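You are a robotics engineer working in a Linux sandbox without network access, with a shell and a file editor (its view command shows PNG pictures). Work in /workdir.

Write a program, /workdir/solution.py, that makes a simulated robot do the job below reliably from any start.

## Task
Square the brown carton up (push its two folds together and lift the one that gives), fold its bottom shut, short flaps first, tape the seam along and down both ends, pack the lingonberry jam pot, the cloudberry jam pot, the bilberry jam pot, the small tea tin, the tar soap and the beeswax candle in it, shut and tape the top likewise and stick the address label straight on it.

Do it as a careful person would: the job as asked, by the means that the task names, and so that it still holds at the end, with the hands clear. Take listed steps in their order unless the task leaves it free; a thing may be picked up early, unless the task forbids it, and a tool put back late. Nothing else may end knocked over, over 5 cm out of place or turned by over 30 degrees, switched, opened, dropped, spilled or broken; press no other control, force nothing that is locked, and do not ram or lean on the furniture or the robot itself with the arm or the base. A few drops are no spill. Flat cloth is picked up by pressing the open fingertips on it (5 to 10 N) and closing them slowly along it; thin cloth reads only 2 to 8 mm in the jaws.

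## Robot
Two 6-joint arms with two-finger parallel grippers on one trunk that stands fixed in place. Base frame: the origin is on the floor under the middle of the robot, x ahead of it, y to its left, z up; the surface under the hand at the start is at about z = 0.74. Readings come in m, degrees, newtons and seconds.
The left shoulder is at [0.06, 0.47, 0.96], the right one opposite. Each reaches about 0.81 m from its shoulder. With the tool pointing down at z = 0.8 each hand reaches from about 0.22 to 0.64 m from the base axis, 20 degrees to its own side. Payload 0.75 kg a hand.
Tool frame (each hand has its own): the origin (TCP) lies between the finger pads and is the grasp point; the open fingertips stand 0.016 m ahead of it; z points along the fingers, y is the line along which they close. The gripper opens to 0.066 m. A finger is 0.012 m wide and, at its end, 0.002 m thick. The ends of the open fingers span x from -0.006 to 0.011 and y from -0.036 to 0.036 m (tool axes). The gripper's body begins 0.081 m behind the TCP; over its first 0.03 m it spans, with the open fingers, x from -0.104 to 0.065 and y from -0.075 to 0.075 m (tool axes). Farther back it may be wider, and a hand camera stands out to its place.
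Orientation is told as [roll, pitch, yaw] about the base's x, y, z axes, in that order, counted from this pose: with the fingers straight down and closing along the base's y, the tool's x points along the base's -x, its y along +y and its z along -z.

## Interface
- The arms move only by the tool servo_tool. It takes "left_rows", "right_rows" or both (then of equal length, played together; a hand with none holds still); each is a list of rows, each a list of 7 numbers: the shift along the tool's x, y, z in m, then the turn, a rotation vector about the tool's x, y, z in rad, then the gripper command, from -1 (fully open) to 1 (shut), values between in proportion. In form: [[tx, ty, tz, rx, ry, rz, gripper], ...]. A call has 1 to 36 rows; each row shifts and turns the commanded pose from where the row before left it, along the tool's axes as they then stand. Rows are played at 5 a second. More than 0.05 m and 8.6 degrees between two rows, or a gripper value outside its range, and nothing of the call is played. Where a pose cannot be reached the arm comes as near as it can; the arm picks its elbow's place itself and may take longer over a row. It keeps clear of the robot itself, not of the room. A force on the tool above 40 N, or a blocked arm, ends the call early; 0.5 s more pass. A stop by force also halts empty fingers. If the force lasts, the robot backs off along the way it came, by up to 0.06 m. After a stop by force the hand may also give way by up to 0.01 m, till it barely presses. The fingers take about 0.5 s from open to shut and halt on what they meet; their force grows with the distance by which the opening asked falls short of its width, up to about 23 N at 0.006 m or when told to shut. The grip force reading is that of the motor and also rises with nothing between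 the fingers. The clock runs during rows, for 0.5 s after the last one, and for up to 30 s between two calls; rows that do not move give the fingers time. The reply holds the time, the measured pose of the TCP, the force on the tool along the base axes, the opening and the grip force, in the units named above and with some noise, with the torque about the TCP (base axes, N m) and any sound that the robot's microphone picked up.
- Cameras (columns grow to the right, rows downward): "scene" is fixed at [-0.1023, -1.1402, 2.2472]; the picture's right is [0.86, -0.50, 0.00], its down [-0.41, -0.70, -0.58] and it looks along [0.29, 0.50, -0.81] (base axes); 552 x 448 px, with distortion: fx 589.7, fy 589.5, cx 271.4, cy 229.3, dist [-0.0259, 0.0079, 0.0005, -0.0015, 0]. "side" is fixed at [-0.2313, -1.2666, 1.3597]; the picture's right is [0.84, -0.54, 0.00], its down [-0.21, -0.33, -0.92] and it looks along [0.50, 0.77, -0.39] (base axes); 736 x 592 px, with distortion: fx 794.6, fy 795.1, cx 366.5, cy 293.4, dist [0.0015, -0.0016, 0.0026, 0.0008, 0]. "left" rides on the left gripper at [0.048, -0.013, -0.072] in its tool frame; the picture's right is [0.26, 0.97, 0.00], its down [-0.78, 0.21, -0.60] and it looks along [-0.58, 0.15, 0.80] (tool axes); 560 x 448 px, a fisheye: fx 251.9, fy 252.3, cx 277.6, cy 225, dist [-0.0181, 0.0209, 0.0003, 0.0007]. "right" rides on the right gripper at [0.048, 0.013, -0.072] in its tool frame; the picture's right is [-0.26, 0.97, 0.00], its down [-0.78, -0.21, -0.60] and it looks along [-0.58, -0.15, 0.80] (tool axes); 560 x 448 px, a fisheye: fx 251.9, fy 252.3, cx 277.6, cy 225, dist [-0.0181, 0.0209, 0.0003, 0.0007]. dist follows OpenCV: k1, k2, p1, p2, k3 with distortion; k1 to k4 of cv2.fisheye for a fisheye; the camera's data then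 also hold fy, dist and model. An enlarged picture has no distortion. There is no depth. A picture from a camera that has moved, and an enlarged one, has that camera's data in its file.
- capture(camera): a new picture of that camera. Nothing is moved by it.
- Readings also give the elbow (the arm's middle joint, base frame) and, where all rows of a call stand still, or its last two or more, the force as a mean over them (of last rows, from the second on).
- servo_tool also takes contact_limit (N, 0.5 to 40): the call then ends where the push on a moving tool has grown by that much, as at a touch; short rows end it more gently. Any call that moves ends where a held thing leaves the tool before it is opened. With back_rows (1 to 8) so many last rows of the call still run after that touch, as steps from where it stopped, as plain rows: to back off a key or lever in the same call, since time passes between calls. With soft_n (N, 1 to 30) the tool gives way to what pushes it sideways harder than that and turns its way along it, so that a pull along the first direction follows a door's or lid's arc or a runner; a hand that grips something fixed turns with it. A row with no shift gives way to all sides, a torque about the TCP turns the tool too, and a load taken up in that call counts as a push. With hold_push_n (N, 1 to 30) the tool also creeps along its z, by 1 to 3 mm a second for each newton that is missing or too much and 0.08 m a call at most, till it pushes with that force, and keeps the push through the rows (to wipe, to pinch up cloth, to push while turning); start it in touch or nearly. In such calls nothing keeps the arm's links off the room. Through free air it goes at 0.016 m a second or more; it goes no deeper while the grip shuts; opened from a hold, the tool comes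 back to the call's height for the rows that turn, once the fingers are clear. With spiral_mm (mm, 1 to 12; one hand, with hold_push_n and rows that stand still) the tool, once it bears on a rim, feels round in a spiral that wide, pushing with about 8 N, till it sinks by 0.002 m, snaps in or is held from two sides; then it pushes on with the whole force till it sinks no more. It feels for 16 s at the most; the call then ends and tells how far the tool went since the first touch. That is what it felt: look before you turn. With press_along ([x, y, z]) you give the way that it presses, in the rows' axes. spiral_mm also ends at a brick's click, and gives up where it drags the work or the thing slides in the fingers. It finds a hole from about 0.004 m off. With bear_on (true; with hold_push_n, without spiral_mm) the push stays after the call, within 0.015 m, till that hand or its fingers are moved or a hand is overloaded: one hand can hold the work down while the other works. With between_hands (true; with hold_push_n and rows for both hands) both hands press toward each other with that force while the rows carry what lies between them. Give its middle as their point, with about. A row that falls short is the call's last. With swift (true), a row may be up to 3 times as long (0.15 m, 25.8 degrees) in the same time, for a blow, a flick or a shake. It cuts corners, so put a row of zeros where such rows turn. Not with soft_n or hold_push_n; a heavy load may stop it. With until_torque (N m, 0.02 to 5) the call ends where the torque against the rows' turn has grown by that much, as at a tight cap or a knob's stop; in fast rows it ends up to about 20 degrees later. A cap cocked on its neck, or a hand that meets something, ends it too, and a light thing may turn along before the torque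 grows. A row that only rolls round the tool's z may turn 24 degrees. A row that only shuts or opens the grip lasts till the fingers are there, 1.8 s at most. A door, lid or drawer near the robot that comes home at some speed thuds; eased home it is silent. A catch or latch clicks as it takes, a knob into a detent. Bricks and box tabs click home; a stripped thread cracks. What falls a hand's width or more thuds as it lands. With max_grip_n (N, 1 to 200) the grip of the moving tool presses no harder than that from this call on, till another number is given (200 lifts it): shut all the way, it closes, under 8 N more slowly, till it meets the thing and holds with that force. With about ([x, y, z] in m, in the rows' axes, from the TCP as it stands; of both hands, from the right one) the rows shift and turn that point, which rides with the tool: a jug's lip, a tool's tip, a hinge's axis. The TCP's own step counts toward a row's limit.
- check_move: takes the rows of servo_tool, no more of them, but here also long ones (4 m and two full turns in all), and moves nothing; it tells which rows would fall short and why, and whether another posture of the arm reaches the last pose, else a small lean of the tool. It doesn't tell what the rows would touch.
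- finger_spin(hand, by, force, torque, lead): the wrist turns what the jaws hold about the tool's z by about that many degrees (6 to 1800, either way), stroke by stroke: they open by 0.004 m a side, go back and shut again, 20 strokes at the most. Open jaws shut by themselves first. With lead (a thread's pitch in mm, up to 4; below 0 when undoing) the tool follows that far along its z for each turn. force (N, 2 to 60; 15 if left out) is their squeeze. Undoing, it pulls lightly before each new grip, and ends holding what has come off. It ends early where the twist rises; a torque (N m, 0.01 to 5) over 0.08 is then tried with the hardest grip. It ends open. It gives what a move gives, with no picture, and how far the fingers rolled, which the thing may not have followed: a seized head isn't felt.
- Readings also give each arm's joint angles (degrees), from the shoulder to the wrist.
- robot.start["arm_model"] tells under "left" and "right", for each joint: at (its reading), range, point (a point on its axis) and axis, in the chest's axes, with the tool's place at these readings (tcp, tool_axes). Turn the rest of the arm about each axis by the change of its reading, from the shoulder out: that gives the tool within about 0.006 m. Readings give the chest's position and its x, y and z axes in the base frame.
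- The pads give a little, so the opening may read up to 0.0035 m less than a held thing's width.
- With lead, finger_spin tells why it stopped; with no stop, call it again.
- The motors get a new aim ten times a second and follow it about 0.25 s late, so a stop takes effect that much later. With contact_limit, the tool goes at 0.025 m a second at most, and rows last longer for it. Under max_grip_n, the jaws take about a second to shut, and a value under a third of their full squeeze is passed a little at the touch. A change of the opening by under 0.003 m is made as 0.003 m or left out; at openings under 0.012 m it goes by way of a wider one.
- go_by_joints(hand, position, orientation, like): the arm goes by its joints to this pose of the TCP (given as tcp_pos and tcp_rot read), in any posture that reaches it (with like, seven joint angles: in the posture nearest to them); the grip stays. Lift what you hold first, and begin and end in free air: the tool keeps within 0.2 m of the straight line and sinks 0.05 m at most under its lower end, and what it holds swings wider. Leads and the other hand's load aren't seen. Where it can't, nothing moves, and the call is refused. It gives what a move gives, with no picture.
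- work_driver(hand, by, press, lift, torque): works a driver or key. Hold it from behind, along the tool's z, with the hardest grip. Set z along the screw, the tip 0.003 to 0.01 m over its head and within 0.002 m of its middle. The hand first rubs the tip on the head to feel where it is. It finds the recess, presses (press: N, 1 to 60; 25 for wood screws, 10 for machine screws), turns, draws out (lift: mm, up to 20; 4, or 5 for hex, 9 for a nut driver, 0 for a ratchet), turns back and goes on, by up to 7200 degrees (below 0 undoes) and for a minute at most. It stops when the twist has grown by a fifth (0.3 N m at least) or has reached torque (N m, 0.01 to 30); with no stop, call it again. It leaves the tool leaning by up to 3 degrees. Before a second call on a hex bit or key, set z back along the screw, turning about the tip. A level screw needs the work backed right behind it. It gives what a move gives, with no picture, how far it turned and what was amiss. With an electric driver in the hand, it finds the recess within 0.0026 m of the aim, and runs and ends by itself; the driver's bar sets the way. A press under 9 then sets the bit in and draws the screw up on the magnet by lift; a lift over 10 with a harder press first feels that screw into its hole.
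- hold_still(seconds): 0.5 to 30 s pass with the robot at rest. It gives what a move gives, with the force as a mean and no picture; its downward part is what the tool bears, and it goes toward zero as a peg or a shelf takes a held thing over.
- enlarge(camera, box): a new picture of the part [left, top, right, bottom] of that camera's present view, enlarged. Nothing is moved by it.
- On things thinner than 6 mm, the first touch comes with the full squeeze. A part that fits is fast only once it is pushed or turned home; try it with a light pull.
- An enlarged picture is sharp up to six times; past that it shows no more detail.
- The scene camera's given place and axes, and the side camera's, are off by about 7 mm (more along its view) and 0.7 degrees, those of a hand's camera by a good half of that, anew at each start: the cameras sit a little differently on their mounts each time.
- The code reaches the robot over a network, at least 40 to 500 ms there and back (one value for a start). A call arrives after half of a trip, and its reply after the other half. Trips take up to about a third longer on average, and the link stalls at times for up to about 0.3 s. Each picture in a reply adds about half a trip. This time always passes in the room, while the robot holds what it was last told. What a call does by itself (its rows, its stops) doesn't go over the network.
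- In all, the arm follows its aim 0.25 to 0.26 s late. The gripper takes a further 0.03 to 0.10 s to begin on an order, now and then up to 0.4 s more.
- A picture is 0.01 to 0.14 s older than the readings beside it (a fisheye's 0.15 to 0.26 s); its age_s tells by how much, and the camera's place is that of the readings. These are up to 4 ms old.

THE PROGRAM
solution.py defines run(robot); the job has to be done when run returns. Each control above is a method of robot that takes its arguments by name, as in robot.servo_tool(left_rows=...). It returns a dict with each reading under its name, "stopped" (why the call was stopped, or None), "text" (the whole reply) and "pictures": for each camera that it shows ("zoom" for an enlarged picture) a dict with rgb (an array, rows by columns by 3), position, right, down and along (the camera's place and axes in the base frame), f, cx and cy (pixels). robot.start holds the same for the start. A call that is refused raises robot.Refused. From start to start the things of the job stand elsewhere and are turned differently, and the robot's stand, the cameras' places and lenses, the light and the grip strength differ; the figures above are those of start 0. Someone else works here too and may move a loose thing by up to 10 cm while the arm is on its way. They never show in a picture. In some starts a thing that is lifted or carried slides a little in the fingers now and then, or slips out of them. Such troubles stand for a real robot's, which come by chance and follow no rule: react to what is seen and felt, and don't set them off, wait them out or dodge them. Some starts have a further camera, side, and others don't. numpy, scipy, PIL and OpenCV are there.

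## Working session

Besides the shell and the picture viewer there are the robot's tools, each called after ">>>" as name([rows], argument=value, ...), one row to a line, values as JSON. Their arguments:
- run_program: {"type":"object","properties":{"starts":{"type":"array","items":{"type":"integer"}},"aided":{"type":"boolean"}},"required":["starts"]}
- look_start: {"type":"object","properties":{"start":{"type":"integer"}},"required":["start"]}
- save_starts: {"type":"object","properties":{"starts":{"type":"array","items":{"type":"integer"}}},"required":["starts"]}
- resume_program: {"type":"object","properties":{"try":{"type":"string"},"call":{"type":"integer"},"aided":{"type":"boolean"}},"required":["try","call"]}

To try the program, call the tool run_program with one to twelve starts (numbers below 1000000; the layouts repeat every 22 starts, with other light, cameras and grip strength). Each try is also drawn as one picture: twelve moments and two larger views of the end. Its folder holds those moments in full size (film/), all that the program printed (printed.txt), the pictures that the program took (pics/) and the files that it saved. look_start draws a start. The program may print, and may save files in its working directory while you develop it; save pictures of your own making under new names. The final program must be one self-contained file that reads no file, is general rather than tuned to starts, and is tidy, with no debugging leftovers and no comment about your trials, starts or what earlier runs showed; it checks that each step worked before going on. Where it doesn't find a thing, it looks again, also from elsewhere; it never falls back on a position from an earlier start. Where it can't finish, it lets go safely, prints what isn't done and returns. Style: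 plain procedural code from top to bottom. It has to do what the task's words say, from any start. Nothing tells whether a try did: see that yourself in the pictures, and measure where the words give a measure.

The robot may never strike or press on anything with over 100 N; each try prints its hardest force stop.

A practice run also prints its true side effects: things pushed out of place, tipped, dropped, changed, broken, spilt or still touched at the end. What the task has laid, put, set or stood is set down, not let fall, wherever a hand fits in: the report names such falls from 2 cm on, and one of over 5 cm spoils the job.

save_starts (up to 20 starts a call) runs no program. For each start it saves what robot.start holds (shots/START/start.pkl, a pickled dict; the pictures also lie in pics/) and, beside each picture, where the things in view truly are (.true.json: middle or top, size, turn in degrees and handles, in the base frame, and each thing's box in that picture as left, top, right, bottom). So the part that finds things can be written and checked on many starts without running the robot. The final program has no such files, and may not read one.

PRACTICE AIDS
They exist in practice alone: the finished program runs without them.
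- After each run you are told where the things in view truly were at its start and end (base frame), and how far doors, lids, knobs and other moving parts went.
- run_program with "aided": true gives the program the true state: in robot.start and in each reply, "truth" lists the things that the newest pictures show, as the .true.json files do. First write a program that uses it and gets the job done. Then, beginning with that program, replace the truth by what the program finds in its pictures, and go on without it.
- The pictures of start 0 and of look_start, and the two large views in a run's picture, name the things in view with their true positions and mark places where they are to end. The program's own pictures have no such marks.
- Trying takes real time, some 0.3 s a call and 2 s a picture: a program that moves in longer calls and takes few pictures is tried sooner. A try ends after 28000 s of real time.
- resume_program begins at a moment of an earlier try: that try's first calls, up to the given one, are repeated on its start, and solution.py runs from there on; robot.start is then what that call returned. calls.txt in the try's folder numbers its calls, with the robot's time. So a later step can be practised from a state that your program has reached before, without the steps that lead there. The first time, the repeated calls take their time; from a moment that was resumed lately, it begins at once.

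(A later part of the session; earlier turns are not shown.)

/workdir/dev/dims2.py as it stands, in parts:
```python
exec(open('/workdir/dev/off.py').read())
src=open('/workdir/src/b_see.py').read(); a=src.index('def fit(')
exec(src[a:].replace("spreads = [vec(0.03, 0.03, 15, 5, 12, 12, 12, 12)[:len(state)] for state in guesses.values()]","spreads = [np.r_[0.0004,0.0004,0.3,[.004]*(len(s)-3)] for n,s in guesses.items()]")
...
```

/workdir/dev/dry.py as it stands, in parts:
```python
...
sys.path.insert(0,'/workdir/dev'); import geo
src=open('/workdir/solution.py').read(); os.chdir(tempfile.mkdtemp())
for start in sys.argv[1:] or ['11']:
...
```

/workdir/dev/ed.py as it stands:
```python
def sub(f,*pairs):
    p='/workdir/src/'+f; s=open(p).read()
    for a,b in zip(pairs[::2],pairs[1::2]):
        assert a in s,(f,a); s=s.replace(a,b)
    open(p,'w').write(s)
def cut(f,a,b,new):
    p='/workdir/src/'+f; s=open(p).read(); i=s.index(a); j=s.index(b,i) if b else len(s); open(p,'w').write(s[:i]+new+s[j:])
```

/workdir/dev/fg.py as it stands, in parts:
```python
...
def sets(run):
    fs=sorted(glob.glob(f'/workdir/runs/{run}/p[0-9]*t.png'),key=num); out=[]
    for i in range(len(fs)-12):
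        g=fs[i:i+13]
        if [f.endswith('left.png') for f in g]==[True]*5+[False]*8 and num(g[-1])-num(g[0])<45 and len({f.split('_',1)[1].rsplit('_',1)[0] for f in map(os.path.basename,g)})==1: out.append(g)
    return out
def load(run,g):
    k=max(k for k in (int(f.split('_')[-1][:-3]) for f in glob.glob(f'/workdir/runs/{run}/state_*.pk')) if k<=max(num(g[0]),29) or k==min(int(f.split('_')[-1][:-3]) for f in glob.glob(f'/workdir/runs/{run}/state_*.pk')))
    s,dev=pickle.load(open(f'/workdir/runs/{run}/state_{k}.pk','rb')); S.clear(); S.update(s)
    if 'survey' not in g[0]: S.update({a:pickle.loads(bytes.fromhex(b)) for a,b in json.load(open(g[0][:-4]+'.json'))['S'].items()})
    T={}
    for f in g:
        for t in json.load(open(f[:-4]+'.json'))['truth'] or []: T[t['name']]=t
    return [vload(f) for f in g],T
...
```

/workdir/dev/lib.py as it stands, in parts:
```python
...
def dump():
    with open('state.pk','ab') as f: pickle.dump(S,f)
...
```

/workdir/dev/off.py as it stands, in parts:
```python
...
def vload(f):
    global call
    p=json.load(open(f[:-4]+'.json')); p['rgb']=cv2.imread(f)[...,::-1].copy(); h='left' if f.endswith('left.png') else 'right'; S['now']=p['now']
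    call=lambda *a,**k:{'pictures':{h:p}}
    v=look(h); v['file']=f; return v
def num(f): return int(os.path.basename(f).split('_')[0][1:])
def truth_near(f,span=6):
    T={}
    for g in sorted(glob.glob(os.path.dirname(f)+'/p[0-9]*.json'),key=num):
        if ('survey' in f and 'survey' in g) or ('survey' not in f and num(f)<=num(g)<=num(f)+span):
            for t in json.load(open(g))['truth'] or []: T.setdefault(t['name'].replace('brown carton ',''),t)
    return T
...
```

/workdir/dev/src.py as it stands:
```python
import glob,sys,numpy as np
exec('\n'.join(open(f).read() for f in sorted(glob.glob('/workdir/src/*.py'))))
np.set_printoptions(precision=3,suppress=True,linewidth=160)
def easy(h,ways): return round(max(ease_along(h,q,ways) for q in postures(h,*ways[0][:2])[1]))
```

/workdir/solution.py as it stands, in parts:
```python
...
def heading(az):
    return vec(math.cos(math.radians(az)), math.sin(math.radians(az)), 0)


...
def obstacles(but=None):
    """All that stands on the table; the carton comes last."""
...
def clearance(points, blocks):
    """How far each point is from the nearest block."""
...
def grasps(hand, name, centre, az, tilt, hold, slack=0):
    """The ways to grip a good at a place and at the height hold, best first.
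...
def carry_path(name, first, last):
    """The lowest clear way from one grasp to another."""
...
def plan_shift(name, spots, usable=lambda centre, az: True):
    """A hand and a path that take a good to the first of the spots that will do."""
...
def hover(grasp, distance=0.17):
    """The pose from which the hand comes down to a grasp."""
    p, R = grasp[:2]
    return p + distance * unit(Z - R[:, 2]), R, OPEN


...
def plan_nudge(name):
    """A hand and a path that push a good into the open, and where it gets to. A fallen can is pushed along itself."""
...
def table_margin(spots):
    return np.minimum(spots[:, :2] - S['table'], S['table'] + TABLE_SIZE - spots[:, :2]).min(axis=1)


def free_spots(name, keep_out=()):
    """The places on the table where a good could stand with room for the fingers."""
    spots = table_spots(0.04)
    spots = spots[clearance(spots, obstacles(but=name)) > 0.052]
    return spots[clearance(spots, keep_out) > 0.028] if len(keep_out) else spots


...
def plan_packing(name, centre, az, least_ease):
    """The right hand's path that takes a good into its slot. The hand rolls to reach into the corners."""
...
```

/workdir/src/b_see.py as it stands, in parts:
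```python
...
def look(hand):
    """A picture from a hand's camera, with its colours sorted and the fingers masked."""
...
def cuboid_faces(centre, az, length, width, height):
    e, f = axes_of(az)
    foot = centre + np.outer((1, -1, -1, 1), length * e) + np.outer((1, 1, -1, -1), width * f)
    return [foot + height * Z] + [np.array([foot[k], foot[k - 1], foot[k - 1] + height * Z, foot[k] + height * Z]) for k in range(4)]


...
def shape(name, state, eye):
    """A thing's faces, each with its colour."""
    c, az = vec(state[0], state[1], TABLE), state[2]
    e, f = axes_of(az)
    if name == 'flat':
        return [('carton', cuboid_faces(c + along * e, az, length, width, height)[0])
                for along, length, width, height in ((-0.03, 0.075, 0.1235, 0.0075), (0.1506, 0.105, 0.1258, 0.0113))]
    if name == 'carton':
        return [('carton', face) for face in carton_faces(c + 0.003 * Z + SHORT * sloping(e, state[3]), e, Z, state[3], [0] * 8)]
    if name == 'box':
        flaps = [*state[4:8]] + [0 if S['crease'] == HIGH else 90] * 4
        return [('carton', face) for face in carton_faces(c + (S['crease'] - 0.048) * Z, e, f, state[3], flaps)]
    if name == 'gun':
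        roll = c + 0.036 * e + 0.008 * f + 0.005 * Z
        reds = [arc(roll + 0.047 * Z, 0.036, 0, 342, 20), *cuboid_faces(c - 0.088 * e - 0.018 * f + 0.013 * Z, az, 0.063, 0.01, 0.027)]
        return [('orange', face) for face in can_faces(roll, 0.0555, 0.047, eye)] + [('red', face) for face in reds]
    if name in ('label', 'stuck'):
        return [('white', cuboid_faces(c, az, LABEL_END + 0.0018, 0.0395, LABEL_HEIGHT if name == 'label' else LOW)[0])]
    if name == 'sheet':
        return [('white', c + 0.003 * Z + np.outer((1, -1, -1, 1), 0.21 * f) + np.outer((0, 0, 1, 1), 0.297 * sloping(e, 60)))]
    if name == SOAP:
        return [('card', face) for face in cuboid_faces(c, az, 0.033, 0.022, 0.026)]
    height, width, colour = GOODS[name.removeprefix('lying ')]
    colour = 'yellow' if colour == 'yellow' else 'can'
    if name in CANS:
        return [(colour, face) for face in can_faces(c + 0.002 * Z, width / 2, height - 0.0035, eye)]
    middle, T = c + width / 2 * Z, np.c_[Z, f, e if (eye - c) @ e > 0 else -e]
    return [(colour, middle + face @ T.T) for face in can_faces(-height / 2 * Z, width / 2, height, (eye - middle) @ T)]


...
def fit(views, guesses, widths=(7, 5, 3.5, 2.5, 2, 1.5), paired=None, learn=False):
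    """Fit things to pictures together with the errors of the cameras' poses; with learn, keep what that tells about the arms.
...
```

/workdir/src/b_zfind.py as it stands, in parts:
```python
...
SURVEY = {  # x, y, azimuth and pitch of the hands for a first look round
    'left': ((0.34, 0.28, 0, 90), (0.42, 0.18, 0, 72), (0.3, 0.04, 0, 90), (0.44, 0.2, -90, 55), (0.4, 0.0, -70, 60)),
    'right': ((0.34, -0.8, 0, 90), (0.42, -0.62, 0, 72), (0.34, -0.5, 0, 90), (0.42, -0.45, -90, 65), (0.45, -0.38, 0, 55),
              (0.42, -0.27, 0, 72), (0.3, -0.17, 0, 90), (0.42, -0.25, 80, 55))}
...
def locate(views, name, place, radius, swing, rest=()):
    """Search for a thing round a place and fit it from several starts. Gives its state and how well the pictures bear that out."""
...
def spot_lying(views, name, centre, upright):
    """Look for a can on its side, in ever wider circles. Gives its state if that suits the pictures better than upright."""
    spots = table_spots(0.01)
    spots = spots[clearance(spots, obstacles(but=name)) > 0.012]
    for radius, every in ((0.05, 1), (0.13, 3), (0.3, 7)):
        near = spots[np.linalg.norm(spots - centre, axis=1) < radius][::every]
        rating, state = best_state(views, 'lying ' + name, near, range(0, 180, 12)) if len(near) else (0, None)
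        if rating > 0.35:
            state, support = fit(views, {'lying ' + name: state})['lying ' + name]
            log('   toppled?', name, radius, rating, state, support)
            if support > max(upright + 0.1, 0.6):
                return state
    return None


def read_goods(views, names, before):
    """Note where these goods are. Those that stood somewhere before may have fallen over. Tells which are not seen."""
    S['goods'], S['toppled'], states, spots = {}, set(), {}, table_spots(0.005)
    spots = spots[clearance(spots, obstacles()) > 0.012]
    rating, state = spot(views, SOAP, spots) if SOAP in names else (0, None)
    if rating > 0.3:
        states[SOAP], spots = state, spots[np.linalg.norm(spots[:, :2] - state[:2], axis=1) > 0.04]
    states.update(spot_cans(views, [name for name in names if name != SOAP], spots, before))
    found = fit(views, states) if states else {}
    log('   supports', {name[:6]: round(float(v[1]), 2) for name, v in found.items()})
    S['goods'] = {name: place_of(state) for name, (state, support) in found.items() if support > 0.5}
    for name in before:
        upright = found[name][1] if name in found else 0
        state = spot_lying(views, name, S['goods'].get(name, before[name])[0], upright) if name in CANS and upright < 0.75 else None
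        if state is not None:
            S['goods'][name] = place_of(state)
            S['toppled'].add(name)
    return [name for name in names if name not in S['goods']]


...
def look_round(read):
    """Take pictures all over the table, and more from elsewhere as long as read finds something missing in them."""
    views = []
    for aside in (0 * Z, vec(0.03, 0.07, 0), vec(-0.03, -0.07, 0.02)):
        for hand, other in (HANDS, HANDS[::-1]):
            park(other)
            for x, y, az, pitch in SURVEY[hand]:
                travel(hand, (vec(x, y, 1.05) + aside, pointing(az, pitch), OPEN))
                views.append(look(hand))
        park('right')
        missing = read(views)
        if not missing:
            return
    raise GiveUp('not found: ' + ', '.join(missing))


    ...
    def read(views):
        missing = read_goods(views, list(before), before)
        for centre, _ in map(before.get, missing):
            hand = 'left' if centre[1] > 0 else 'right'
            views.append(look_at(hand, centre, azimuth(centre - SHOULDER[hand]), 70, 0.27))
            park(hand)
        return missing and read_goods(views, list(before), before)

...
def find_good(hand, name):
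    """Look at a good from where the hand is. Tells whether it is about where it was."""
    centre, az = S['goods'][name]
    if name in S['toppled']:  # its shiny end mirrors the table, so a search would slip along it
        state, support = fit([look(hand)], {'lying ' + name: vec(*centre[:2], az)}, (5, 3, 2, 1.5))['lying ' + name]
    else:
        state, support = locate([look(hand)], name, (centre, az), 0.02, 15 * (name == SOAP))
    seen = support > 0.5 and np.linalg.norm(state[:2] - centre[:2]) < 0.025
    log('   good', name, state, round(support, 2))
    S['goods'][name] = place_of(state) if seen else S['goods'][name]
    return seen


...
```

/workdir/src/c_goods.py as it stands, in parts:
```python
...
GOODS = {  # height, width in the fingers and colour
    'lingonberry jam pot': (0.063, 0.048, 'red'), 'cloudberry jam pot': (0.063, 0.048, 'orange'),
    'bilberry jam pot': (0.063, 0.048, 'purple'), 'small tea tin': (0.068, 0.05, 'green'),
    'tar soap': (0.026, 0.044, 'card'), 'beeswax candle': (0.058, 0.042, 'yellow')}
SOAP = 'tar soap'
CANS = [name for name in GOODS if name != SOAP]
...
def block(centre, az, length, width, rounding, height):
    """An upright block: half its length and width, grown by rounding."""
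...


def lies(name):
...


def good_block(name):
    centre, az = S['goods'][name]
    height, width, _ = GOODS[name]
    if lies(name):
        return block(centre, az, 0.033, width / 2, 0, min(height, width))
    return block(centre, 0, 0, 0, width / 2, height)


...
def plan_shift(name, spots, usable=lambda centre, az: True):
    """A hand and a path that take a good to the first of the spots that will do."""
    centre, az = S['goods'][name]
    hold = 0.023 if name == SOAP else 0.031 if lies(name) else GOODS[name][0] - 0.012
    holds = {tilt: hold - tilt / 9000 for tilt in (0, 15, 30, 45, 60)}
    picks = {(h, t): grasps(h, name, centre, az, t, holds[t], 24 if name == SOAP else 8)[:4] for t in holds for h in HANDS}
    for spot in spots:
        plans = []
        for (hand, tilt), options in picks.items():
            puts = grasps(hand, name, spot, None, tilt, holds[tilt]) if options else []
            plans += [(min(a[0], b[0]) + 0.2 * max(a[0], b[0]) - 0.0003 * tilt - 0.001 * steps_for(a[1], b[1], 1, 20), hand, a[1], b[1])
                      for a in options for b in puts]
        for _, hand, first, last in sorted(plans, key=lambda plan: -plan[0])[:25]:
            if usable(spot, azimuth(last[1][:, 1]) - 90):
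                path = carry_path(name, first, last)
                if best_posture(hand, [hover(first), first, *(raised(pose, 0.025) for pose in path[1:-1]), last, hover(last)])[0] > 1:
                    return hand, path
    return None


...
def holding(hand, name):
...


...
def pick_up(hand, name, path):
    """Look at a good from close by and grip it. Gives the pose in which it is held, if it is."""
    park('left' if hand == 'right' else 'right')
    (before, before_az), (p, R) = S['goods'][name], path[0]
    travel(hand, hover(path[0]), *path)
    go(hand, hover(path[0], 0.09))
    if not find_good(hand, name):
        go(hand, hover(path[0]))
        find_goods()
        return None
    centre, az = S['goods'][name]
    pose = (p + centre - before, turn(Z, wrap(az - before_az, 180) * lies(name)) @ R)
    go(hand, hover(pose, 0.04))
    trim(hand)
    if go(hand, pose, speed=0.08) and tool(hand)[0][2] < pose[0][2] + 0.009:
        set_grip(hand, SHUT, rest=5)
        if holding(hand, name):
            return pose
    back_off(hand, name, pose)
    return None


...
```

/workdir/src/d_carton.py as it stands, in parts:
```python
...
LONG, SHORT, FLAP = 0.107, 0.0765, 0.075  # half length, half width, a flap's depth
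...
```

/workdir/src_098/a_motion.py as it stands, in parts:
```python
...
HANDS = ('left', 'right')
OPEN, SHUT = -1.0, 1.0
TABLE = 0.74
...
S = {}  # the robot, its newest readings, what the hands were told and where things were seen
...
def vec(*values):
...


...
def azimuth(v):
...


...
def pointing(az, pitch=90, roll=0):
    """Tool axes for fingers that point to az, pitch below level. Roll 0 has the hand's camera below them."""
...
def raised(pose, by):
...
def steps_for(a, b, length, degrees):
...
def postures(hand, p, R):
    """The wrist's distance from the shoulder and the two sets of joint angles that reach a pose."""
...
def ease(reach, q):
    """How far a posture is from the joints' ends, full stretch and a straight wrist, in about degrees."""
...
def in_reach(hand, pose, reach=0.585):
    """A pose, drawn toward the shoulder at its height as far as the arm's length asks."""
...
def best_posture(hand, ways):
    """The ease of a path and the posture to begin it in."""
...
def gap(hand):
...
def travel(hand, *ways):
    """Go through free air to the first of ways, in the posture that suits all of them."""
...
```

```bash
cd /workdir; cat > /tmp/e3.py <<'EOF'
exec(open('/workdir/dev/ed.py').read())
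sub('b_see.py','''        return [('card', face) for face in cuboid_faces(c, az, 0.033, 0.022, 0.026)]
''','''        return [('card', face) for face in cuboid_faces(c, az, 0.033, 0.022, 0.026)]
    if name == 'lying ' + SOAP:  # on its long edge
        return [('card', face) for face in cuboid_faces(c, az, 0.033, 0.013, 0.044)]
''')
sub('b_zfind.py',"upright) if name in CANS and upright < 0.75 else None","upright) if upright < 0.75 else None",
"Look for a can on its side,","Look for a good on its side,",
'''    centre, az = S['goods'][name]
    if name in S['toppled']:  # its shiny end mirrors the table, so a search would slip along it
        state, support = fit([look(hand)], {'lying ' + name: vec(*centre[:2], az)}, (5, 3, 2, 1.5))['lying ' + name]
    else:
        state, support = locate([look(hand)], name, (centre, az), 0.02, 15 * (name == SOAP))
''','''    (centre, az), model = S['goods'][name], 'lying ' * (name in S['toppled']) + name
    if name in CANS and model != name:  # its shiny end mirrors the table, so a search would slip along it
        state, support = fit([look(hand)], {model: vec(*centre[:2], az)}, (5, 3, 2, 1.5))[model]
    else:
        state, support = locate([look(hand)], model, (centre, az), 0.02, 15 * (name == SOAP))
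''',
"travel(hand, (vec(x, y, 1.05) + aside, pointing(az, pitch), OPEN))","travel(hand, in_reach(hand, (vec(x, y, 1.05) + aside, pointing(az, pitch), OPEN)))")
sub('c_goods.py','''    if lies(name):
        return block(centre, az, 0.033, width / 2, 0, min(height, width))
''','''    if lies(name):
        return block(centre, az, 0.033, width / 2, 0, width if name in S['toppled'] else height)
''',"hold = 0.023 if name == SOAP else 0.031 if lies(name) else GOODS[name][0] - 0.012","hold = 0.031 if name in S['toppled'] else 0.023 if name == SOAP else GOODS[name][0] - 0.012",
'''        if holding(hand, name):
            return pose
''','''        if holding(hand, name):
            if name == SOAP:  # the jaws may have rolled it onto its edge, or off it
                S['toppled'] = S['toppled'] | {SOAP} if gap(hand) < 0.034 else S['toppled'] - {SOAP}
            return pose
''')
EOF
python3 /tmp/e3.py; grep -n "lying\|LANDMARKS\|def search" src/*.py | cut -c1-170; cat > dev/t18.py <<'EOF'
exec(open('/workdir/dev/fg.py').read())
for aside in (0 * Z, vec(0.03, 0.07, 0), vec(-0.03, -0.07, 0.02)):
    for h in HANDS:
        print(h,[ '%.0f/%.0f'%tuple(max(ease(r,q) for q in qs) for r,qs in (postures(h,*P[:2]) for P in (p,in_reach(h,p)))) for p in [(vec(x, y, 1.05) + aside, pointing(az, pitch), OPEN) for x,y,az,pitch in SURVEY[h]]])
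L=[]
def log(*a): L.append(' '.join(str(np.round(x,3)) if isinstance(x,(float,np.ndarray)) else str(x) for x in a))
for run,k in (('100_start84',1),('100_start78',1),('100_start78',3)):
    g=sets(run)[k]
    views,T=load(run,g); before=dict(S['goods']); L.clear(); t0=time.time()
    read_goods(views,list(before),before); print(run,num(g[0]),time.time()-t0,*L,T[SOAP],sep='\n')
for f in ('100_start84/p069_clear_work_area_left.png','100_start78/p054_clear_work_area_left.png'):
    f='/workdir/runs/'+f; S.update({a:pickle.loads(bytes.fromhex(b)) for a,b in json.load(open(f[:-4]+'.json'))['S'].items()})
    v=vload(f); print(S['goods'][SOAP],locate([v],'lying '+SOAP,S['goods'][SOAP],0.02,15),truth_near(f)[SOAP])
EOF
python3 dev/t18.py 2>&1 | cut -c1-260
```

```text
src/b_see.py:168:    if name == 'lying ' + SOAP:  # on its long edge
src/b_see.py:170:    height, width, colour = GOODS[name.removeprefix('lying ')]
src/b_see.py:228:def search(views, name, state, spots):
src/b_zfind.py:7:LANDMARKS = {  # a height on the thing, its colour there and the azimuths to try
src/b_zfind.py:30:    height, colour, azimuths = LANDMARKS[name]
src/b_zfind.py:157:def spot_lying(views, name, centre, upright):
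src/b_zfind.py:163:        rating, state = best_state(views, 'lying ' + name, near, range(0, 180, 12)) if len(near) else (0, None)
src/b_zfind.py:165:            state, support = fit(views, {'lying ' + name: state})['lying ' + name]
src/b_zfind.py:185:        state = spot_lying(views, name, S['goods'].get(name, before[name])[0], upright) if upright < 0.75 else None
src/b_zfind.py:247:    (centre, az), model = S['goods'][name], 'lying ' * (name in S['toppled']) + name
src/b_zfind.py:299:    """Look into the lying carton's end, for its place and the angle of its side walls."""
src/d_carton.py:266:    """Pinch the upper wall of the lying tube through its bottom end and stand the tube bottom up."""
left ['35/35', '45/45', '14/14', '49/49', '24/24']
right ['29/29', '53/53', '35/35', '30/30', '38/38', '51/51', '33/33', '55/55']
left ['35/35', '49/49', '27/27', '43/43', '37/37']
right ['32/32', '54/54', '35/35', '23/23', '42/42', '46/46', '27/27', '56/56']
left ['30/30', '30/30', '-12/8', '51/51', '2/8']
right ['18/18', '46/46', '31/31', '32/32', '41/41', '49/49', '31/31', '47/47']
100_start84
72
12.921522855758667
   supports {'tar so': 0.48, 'lingon': 0.91, 'cloudb': 0.94, 'bilber': 0.9, 'small ': 0.97, 'beeswa': 0.87}
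   toppled? tar soap 0.05 0.762 [ 0.573  0.373 45.623] 0.888
{'name': 'tar soap', 'centre': [0.573, 0.371, 0.762], 'size': [0.066, 0.044, 0.026], 'yaw': 45.0, 'tilt': 90, 'foot_top_z': [0.74, 0.784]}
100_start78
57
13.328801155090332
   supports {'tar so': 0.49, 'lingon': 0.91, 'cloudb': 0.84, 'bilber': 0.92, 'small ': 0.89, 'beeswa': 0.89}
   toppled? tar soap 0.05 0.73 [  0.444   0.338 102.844] 0.876
{'name': 'tar soap', 'centre': [0.447, 0.339, 0.762], 'size': [0.066, 0.044, 0.026], 'yaw': -77.0, 'tilt': 90, 'foot_top_z': [0.74, 0.784]}
100_start78
594
18.75498342514038
   supports {'tar so': 0.47, 'beeswa': 0.89}
   toppled? tar soap 0.05 0.705 [  0.445   0.337 102.692] 0.82
{'name': 'tar soap', 'centre': [0.447, 0.339, 0.762], 'size': [0.066, 0.044, 0.026], 'yaw': -77.0, 'tilt': 90, 'foot_top_z': [0.74, 0.784]}
(array([0.568, 0.368, 0.74 ]), 45.0) (array([ 0.573,  0.372, 44.977]), np.float64(0.9448902732453379)) {'name': 'tar soap', 'centre': [0.573, 0.371, 0.762], 'size': [0.066, 0.044, 0.026], 'yaw': 45.0, 'tilt': 90, 'foot_top_z': [0.74, 0.784]}
(array([0.443, 0.353, 0.74 ]), -75.0) (array([  0.445,   0.338, -76.131]), np.float64(0.9301906726722871)) {'name': 'tar soap', 'centre': [0.447, 0.339, 0.762], 'size': [0.066, 0.044, 0.026], 'yaw': -77.0, 'tilt': 90, 'foot_top_z': [0.74, 0.784]}
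```

```bash
cd /workdir; ls runs/099_start71/*.pk; grep -n "====" runs/099_start71/log.txt; grep -n "truly, at the end" -r runs/098_start71/*.txt | head -2 | cut -c1-100; cat > dev/t19.py <<'EOF'
exec(open('/workdir/dev/off.py').read())
ks=sorted(int(f.split('_')[-1][:-3]) for f in glob.glob('/workdir/runs/099_start71/state_*.pk'))
s,dev=pickle.load(open(f'/workdir/runs/099_start71/state_{ks[7]}.pk','rb')); S.update(s); print(ks[7], S['gun'],S['table'],S['sheet'], {k[:4]:v[0][:2].round(3) for k,v in S['goods'].items()})
S['box']=S['packing place']
P={'lingonberry jam pot':(0.575,-0.84),'cloudberry jam pot':(0.642,-0.724),'bilberry jam pot':(0.308,-0.964),'small tea tin':(0.446,-0.895),'tar soap':(0.263,-0.597),'beeswax candle':(0.305,-0.697)}
S['goods']={k:(vec(*v,TABLE),S['goods'][k][1]) for k,v in P.items()}
for name in list(GOODS):
  for least_ease in (7,4,1,-3):
    t0=time.time(); path=plan_packing(name,*S['goods'][name],least_ease)
    if path: print(name,least_ease,'direct'); break
    spots = free_spots(name, [block(*S['box'], LONG + 0.05, SHORT + 0.08, 0, 1)])
    x = max(0.36, S['table'][0] + 0.09)
    handy = sorted((vec(x, -0.01), vec(x, -0.75)), key=lambda place: abs(place[1] - S['goods'][name][0][1]))
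    spots = spots[np.concatenate([np.argsort(np.linalg.norm(spots[:, :2] - place, axis=1))[:360:15] for place in handy])]
    plan = plan_shift(name, spots, lambda centre, az: plan_packing(name, centre, az, least_ease + 1) is not None)
    print(name,least_ease,'shift',plan and plan[1][-1][0].round(3),'%.1f s'%(time.time()-t0))
    if plan: break
  del S['goods'][name]
EOF
python3 dev/t19.py 2>&1 | cut -c1-400
```

```text
runs/099_start71/state_121.pk
runs/099_start71/state_230.pk
runs/099_start71/state_245.pk
runs/099_start71/state_29.pk
runs/099_start71/state_328.pk
runs/099_start71/state_421.pk
runs/099_start71/state_450.pk
runs/099_start71/state_602.pk
runs/099_start71/state_678.pk
runs/099_start71/state_781.pk
runs/099_start71/state_831.pk
1:====  survey 0 t0 21:58:46
20:====  clear_work_area 29 t29 22:01:09
127:====  square_up 121 t224 22:04:06
246:====  stand_up 230 t388 22:06:59
261:====  shut_flaps 245 t419 22:07:35
349:====  tape_seam 328 t588 22:10:49
485:====  turn_over 421 t736 22:14:52
532:====  pack 450 t795 22:16:14
696:====  shut_top 602 t1076 22:21:30
774:====  tape_seam 678 t1230 22:25:16
920:====  stick_label 781 t1388 22:30:27
980:==== end 832 t1469 22:32:05
602 (array([ 0.419, -0.774,  0.74 ]), 30.62068391685088) [ 0.213 -1.052] (array([ 0.679, -0.464,  0.74 ]), 3.0815008395634775) {}
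Traceback (most recent call last):
  File "/workdir/dev/t19.py", line 6, in <module>
    S['goods']={k:(vec(*v,TABLE),S['goods'][k][1]) for k,v in P.items()}
                                 ~~~~~~~~~~^^^
KeyError: 'lingonberry jam pot'
```

```bash
cd /workdir; sed -i 's/ks\[7\]/450/g' dev/t19.py; python3 dev/t19.py 2>&1 | cut -c1-400
```

```text
450 (array([ 0.419, -0.774,  0.74 ]), 30.62068391685088) [ 0.213 -1.052] (array([ 0.679, -0.464,  0.74 ]), 3.0815008395634775) {'tar ': array([ 0.262, -0.59 ]), 'ling': array([ 0.532, -0.833]), 'clou': array([ 0.645, -0.759]), 'bilb': array([ 0.319, -0.96 ]), 'smal': array([ 0.449, -0.891]), 'bees': array([ 0.304, -0.695])}
lingonberry jam pot 7 shift None 14.4 s
lingonberry jam pot 4 shift None 12.6 s
lingonberry jam pot 1 shift None 12.8 s
lingonberry jam pot -3 shift None 13.2 s
cloudberry jam pot 7 shift [ 0.378 -0.673  0.788] 0.1 s
bilberry jam pot 7 direct
small tea tin 7 direct
tar soap 7 direct
beeswax candle 7 direct
```

```bash
cd /workdir; cat > dev/t20.py <<'EOF'
exec(open('/workdir/dev/t19.py').read().split('for name in list(GOODS)')[0])
name='lingonberry jam pot'; centre,az=S['goods'][name]
for t in (0,15,30,45,60):
    G=grasps('right',name,centre,az,t,0.051-t/9000,8); print(t,len(G),[(round(g[0],3),round(azimuth(g[1][1][:,1])-90)) for g in G[:5]])
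    for g in G[:2]:
        first=g[1]; print('    hover ease',round(best_posture('right',[hover(first),first])[0]), [round(best_posture('right',[raised(first,h)])[0]) for h in (0,.065,.095,.12,.15)])
for spot in (vec(.378,-.673,TABLE),vec(0.36,-0.01,TABLE),vec(0.3,-0.82,TABLE)):
    for t in (15,30,45,60):
        G=grasps('right',name,centre,az,t,0.051-t/9000,8); H=grasps('right',name,spot,None,t,0.051-t/9000)
        if G and H:
            path=carry_path(name,G[0][1],H[0][1]); print(spot[:2],t,'height',round(path[1][0][2]-path[0][0][2],3),'ease',round(best_posture('right',[hover(path[0]),path[0],*(raised(p,.025) for p in path[1:-1]),path[-1]])[0]))
        else: print(spot[:2],t,len(G),len(H))
print(plan_nudge(name))
EOF
python3 dev/t20.py 2>&1 | cut -c1-250
```

```text
450 (array([ 0.419, -0.774,  0.74 ]), 30.62068391685088) [ 0.213 -1.052] (array([ 0.679, -0.464,  0.74 ]), 3.0815008395634775) {'tar ': array([ 0.262, -0.59 ]), 'ling': array([ 0.532, -0.833]), 'clou': array([ 0.645, -0.759]), 'bilb': array([ 0.319, 
0 0 []
15 4 [(0.038, -30), (0.037, -45), (0.037, -15), (0.036, -60)]
    hover ease 4 [7, 5, 3, 0, -4]
    hover ease 4 [7, 5, 3, 0, -4]
30 8 [(np.float64(0.026), -75), (np.float64(0.023), -30), (np.float64(0.023), -45), (np.float64(0.022), -15), (np.float64(0.022), -60)]
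    hover ease 11 [11, 17, 16, 13, 10]
    hover ease 17 [17, 23, 25, 26, 22]
45 0 []
60 0 []
[ 0.378 -0.673] 15 height 0.125 ease -4
[ 0.378 -0.673] 30 height 0.125 ease 10
[ 0.378 -0.673] 45 0 5
[ 0.378 -0.673] 60 0 5
[ 0.36 -0.01] 15 height 0.23 ease -23
[ 0.36 -0.01] 30 height 0.23 ease -8
[ 0.36 -0.01] 45 0 9
[ 0.36 -0.01] 60 0 5
[ 0.3  -0.82] 15 4 0
[ 0.3  -0.82] 30 8 0
[ 0.3  -0.82] 45 0 0
[ 0.3  -0.82] 60 0 0
None
```

```bash
cd /workdir; cat > /tmp/e4.py <<'EOF'
exec(open('/workdir/dev/ed.py').read())
sub('c_goods.py','''            plans += [(min(a[0], b[0]) + 0.2 * max(a[0], b[0]) - 0.0003 * tilt - 0.001 * steps_for(a[1], b[1], 1, 20), hand, a[1], b[1])
                      for a in options for b in puts]
        for _, hand, first, last in sorted(plans, key=lambda plan: -plan[0])[:25]:
''','''            plans += sorted(((min(a[0], b[0]) + 0.2 * max(a[0], b[0]) - 0.0003 * tilt - 0.001 * steps_for(a[1], b[1], 1, 20), hand, a[1], b[1])
                             for a in options for b in puts), key=lambda plan: -plan[0])[:10]
        for _, hand, first, last in sorted(plans, key=lambda plan: -plan[0]):
''')
EOF
python3 /tmp/e4.py; python3 dev/t19.py 2>&1 | cut -c1-100 | tail -6; cat dev/dryall.sh; cat dev/dryx.py 2>/dev/null
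```

```text
lingonberry jam pot 7 shift [ 0.378 -0.673  0.788] 0.2 s
cloudberry jam pot 7 shift [ 0.378 -0.673  0.788] 0.2 s
bilberry jam pot 7 direct
small tea tin 7 direct
tar soap 7 direct
beeswax candle 7 direct
cd /workdir; python3 dev/mk.py "$(cat dev/ALL)" && (python3 dev/dry.py $(seq 0 10) > /tmp/a.txt 2>&1 & python3 dev/dry.py $(seq 11 21) > /tmp/b.txt 2>&1; wait; cat /tmp/a.txt /tmp/b.txt | grep -v '^GAVE' | sed 's/MOVE //g; s/  */ /g; s/0\././g; s/\[ /[/g; s/LOW EASE/E/g; s/==== end//; s/ [0-9:]*$//'| cut -c1-700)
if __import__('os').environ.get('X'):
    _cp=choose_places
    def choose_places():
        _cp(); print('table',S['table'].round(3),'pop',S['pop place'],'box',S['box place'],'pack',S['packing place'],'\ncarton',S['carton'],'gun',S['gun'],'label',S['label'],'sheet',S['sheet'],'\n',{n[:4]:(p[0][:2].round(2).tolist(),round(p[1])) for n,p in S['goods'].items()})
```

```bash
cd /workdir; sed -i "s#src=open('/workdir/solution.py').read()#src=open(os.environ.get('SOL','/workdir/solution.py')).read()#" dev/dry.py; cat >> dev/dryx.py <<'EOF'
if __import__('os').environ.get('STRESS'):
    _rng=np.random.default_rng([int(__import__('os').environ['STRESS']),START])
    def displace(n,far,topple=False):
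        c,az=S['goods'][n]
        for _ in range(50):
            p=c+_rng.uniform(0.01,far)*heading(_rng.uniform(0,360))
            if clearance(p[None],obstacles(but=n))[0]>0.04 and table_margin(p[None])[0]>0.04:
                S['goods'][n]=(p,az+_rng.normal(0,15) if not topple else _rng.uniform(0,180))
                if topple: S['toppled'].add(n)
                log('DISP',n[:4],p[:2].round(2),'T'*topple); return
    _sg2=shift_good
    def shift_good(n,*a):
        _sg2(n,*a)
        if _rng.random()<0.3: displace(n,0.03,_rng.random()<0.25)
    _pk=pack
    def pack():
        displace(list(S['goods'])[_rng.integers(6)],0.1)
        try: _pk()
        except GiveUp: log('GAVE state',{k[:4]:(v[0][:2].round(3).tolist(),round(v[1])) for k,v in S['goods'].items()},S['toppled']); pickle.dump({k:v for k,v in S.items() if k!='robot'},open(f'/tmp/stress_{START}_{__import__("os").environ["STRESS"]}.pk','wb')); raise
    _cw=clear_work_area
    def clear_work_area():
        displace(list(S['goods'])[_rng.integers(6)],0.1)
        try: _cw()
        except GiveUp: log('GAVE state',{k[:4]:(v[0][:2].round(3).tolist(),round(v[1])) for k,v in S['goods'].items()},S['toppled']); pickle.dump({k:v for k,v in S.items() if k!='robot'},open(f'/tmp/stress_{START}_{__import__("os").environ["STRESS"]}.pk','wb')); raise
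    def find_goods(): pass
    def find_good(h,n): return True
EOF
OUT=/tmp/drysol.py python3 dev/mk.py "survey;clear_work_area;square_up;stand_up;turn_over;pack"; SOL=/tmp/drysol.py STRESS=1 JIT=1 python3 dev/dry.py 5 2>&1 | cut -c1-300;  PEEK=roller,label python3 dev/mk.py "$(cat dev/ALL)"; (for s in 1 2 3 4 5 6; do SOL=/tmp/drysol.py STRESS=$s JIT=$s nice python3 dev/dry.py $(seq 0 21) 2>&1 | sed "s/^/s$s /"; done > /tmp/stress.txt &)
```

```text
5 cpu 5 M8 P2 | ==== end 367 t745 00:29:27 | NEAR fix r lift_tube 10
```

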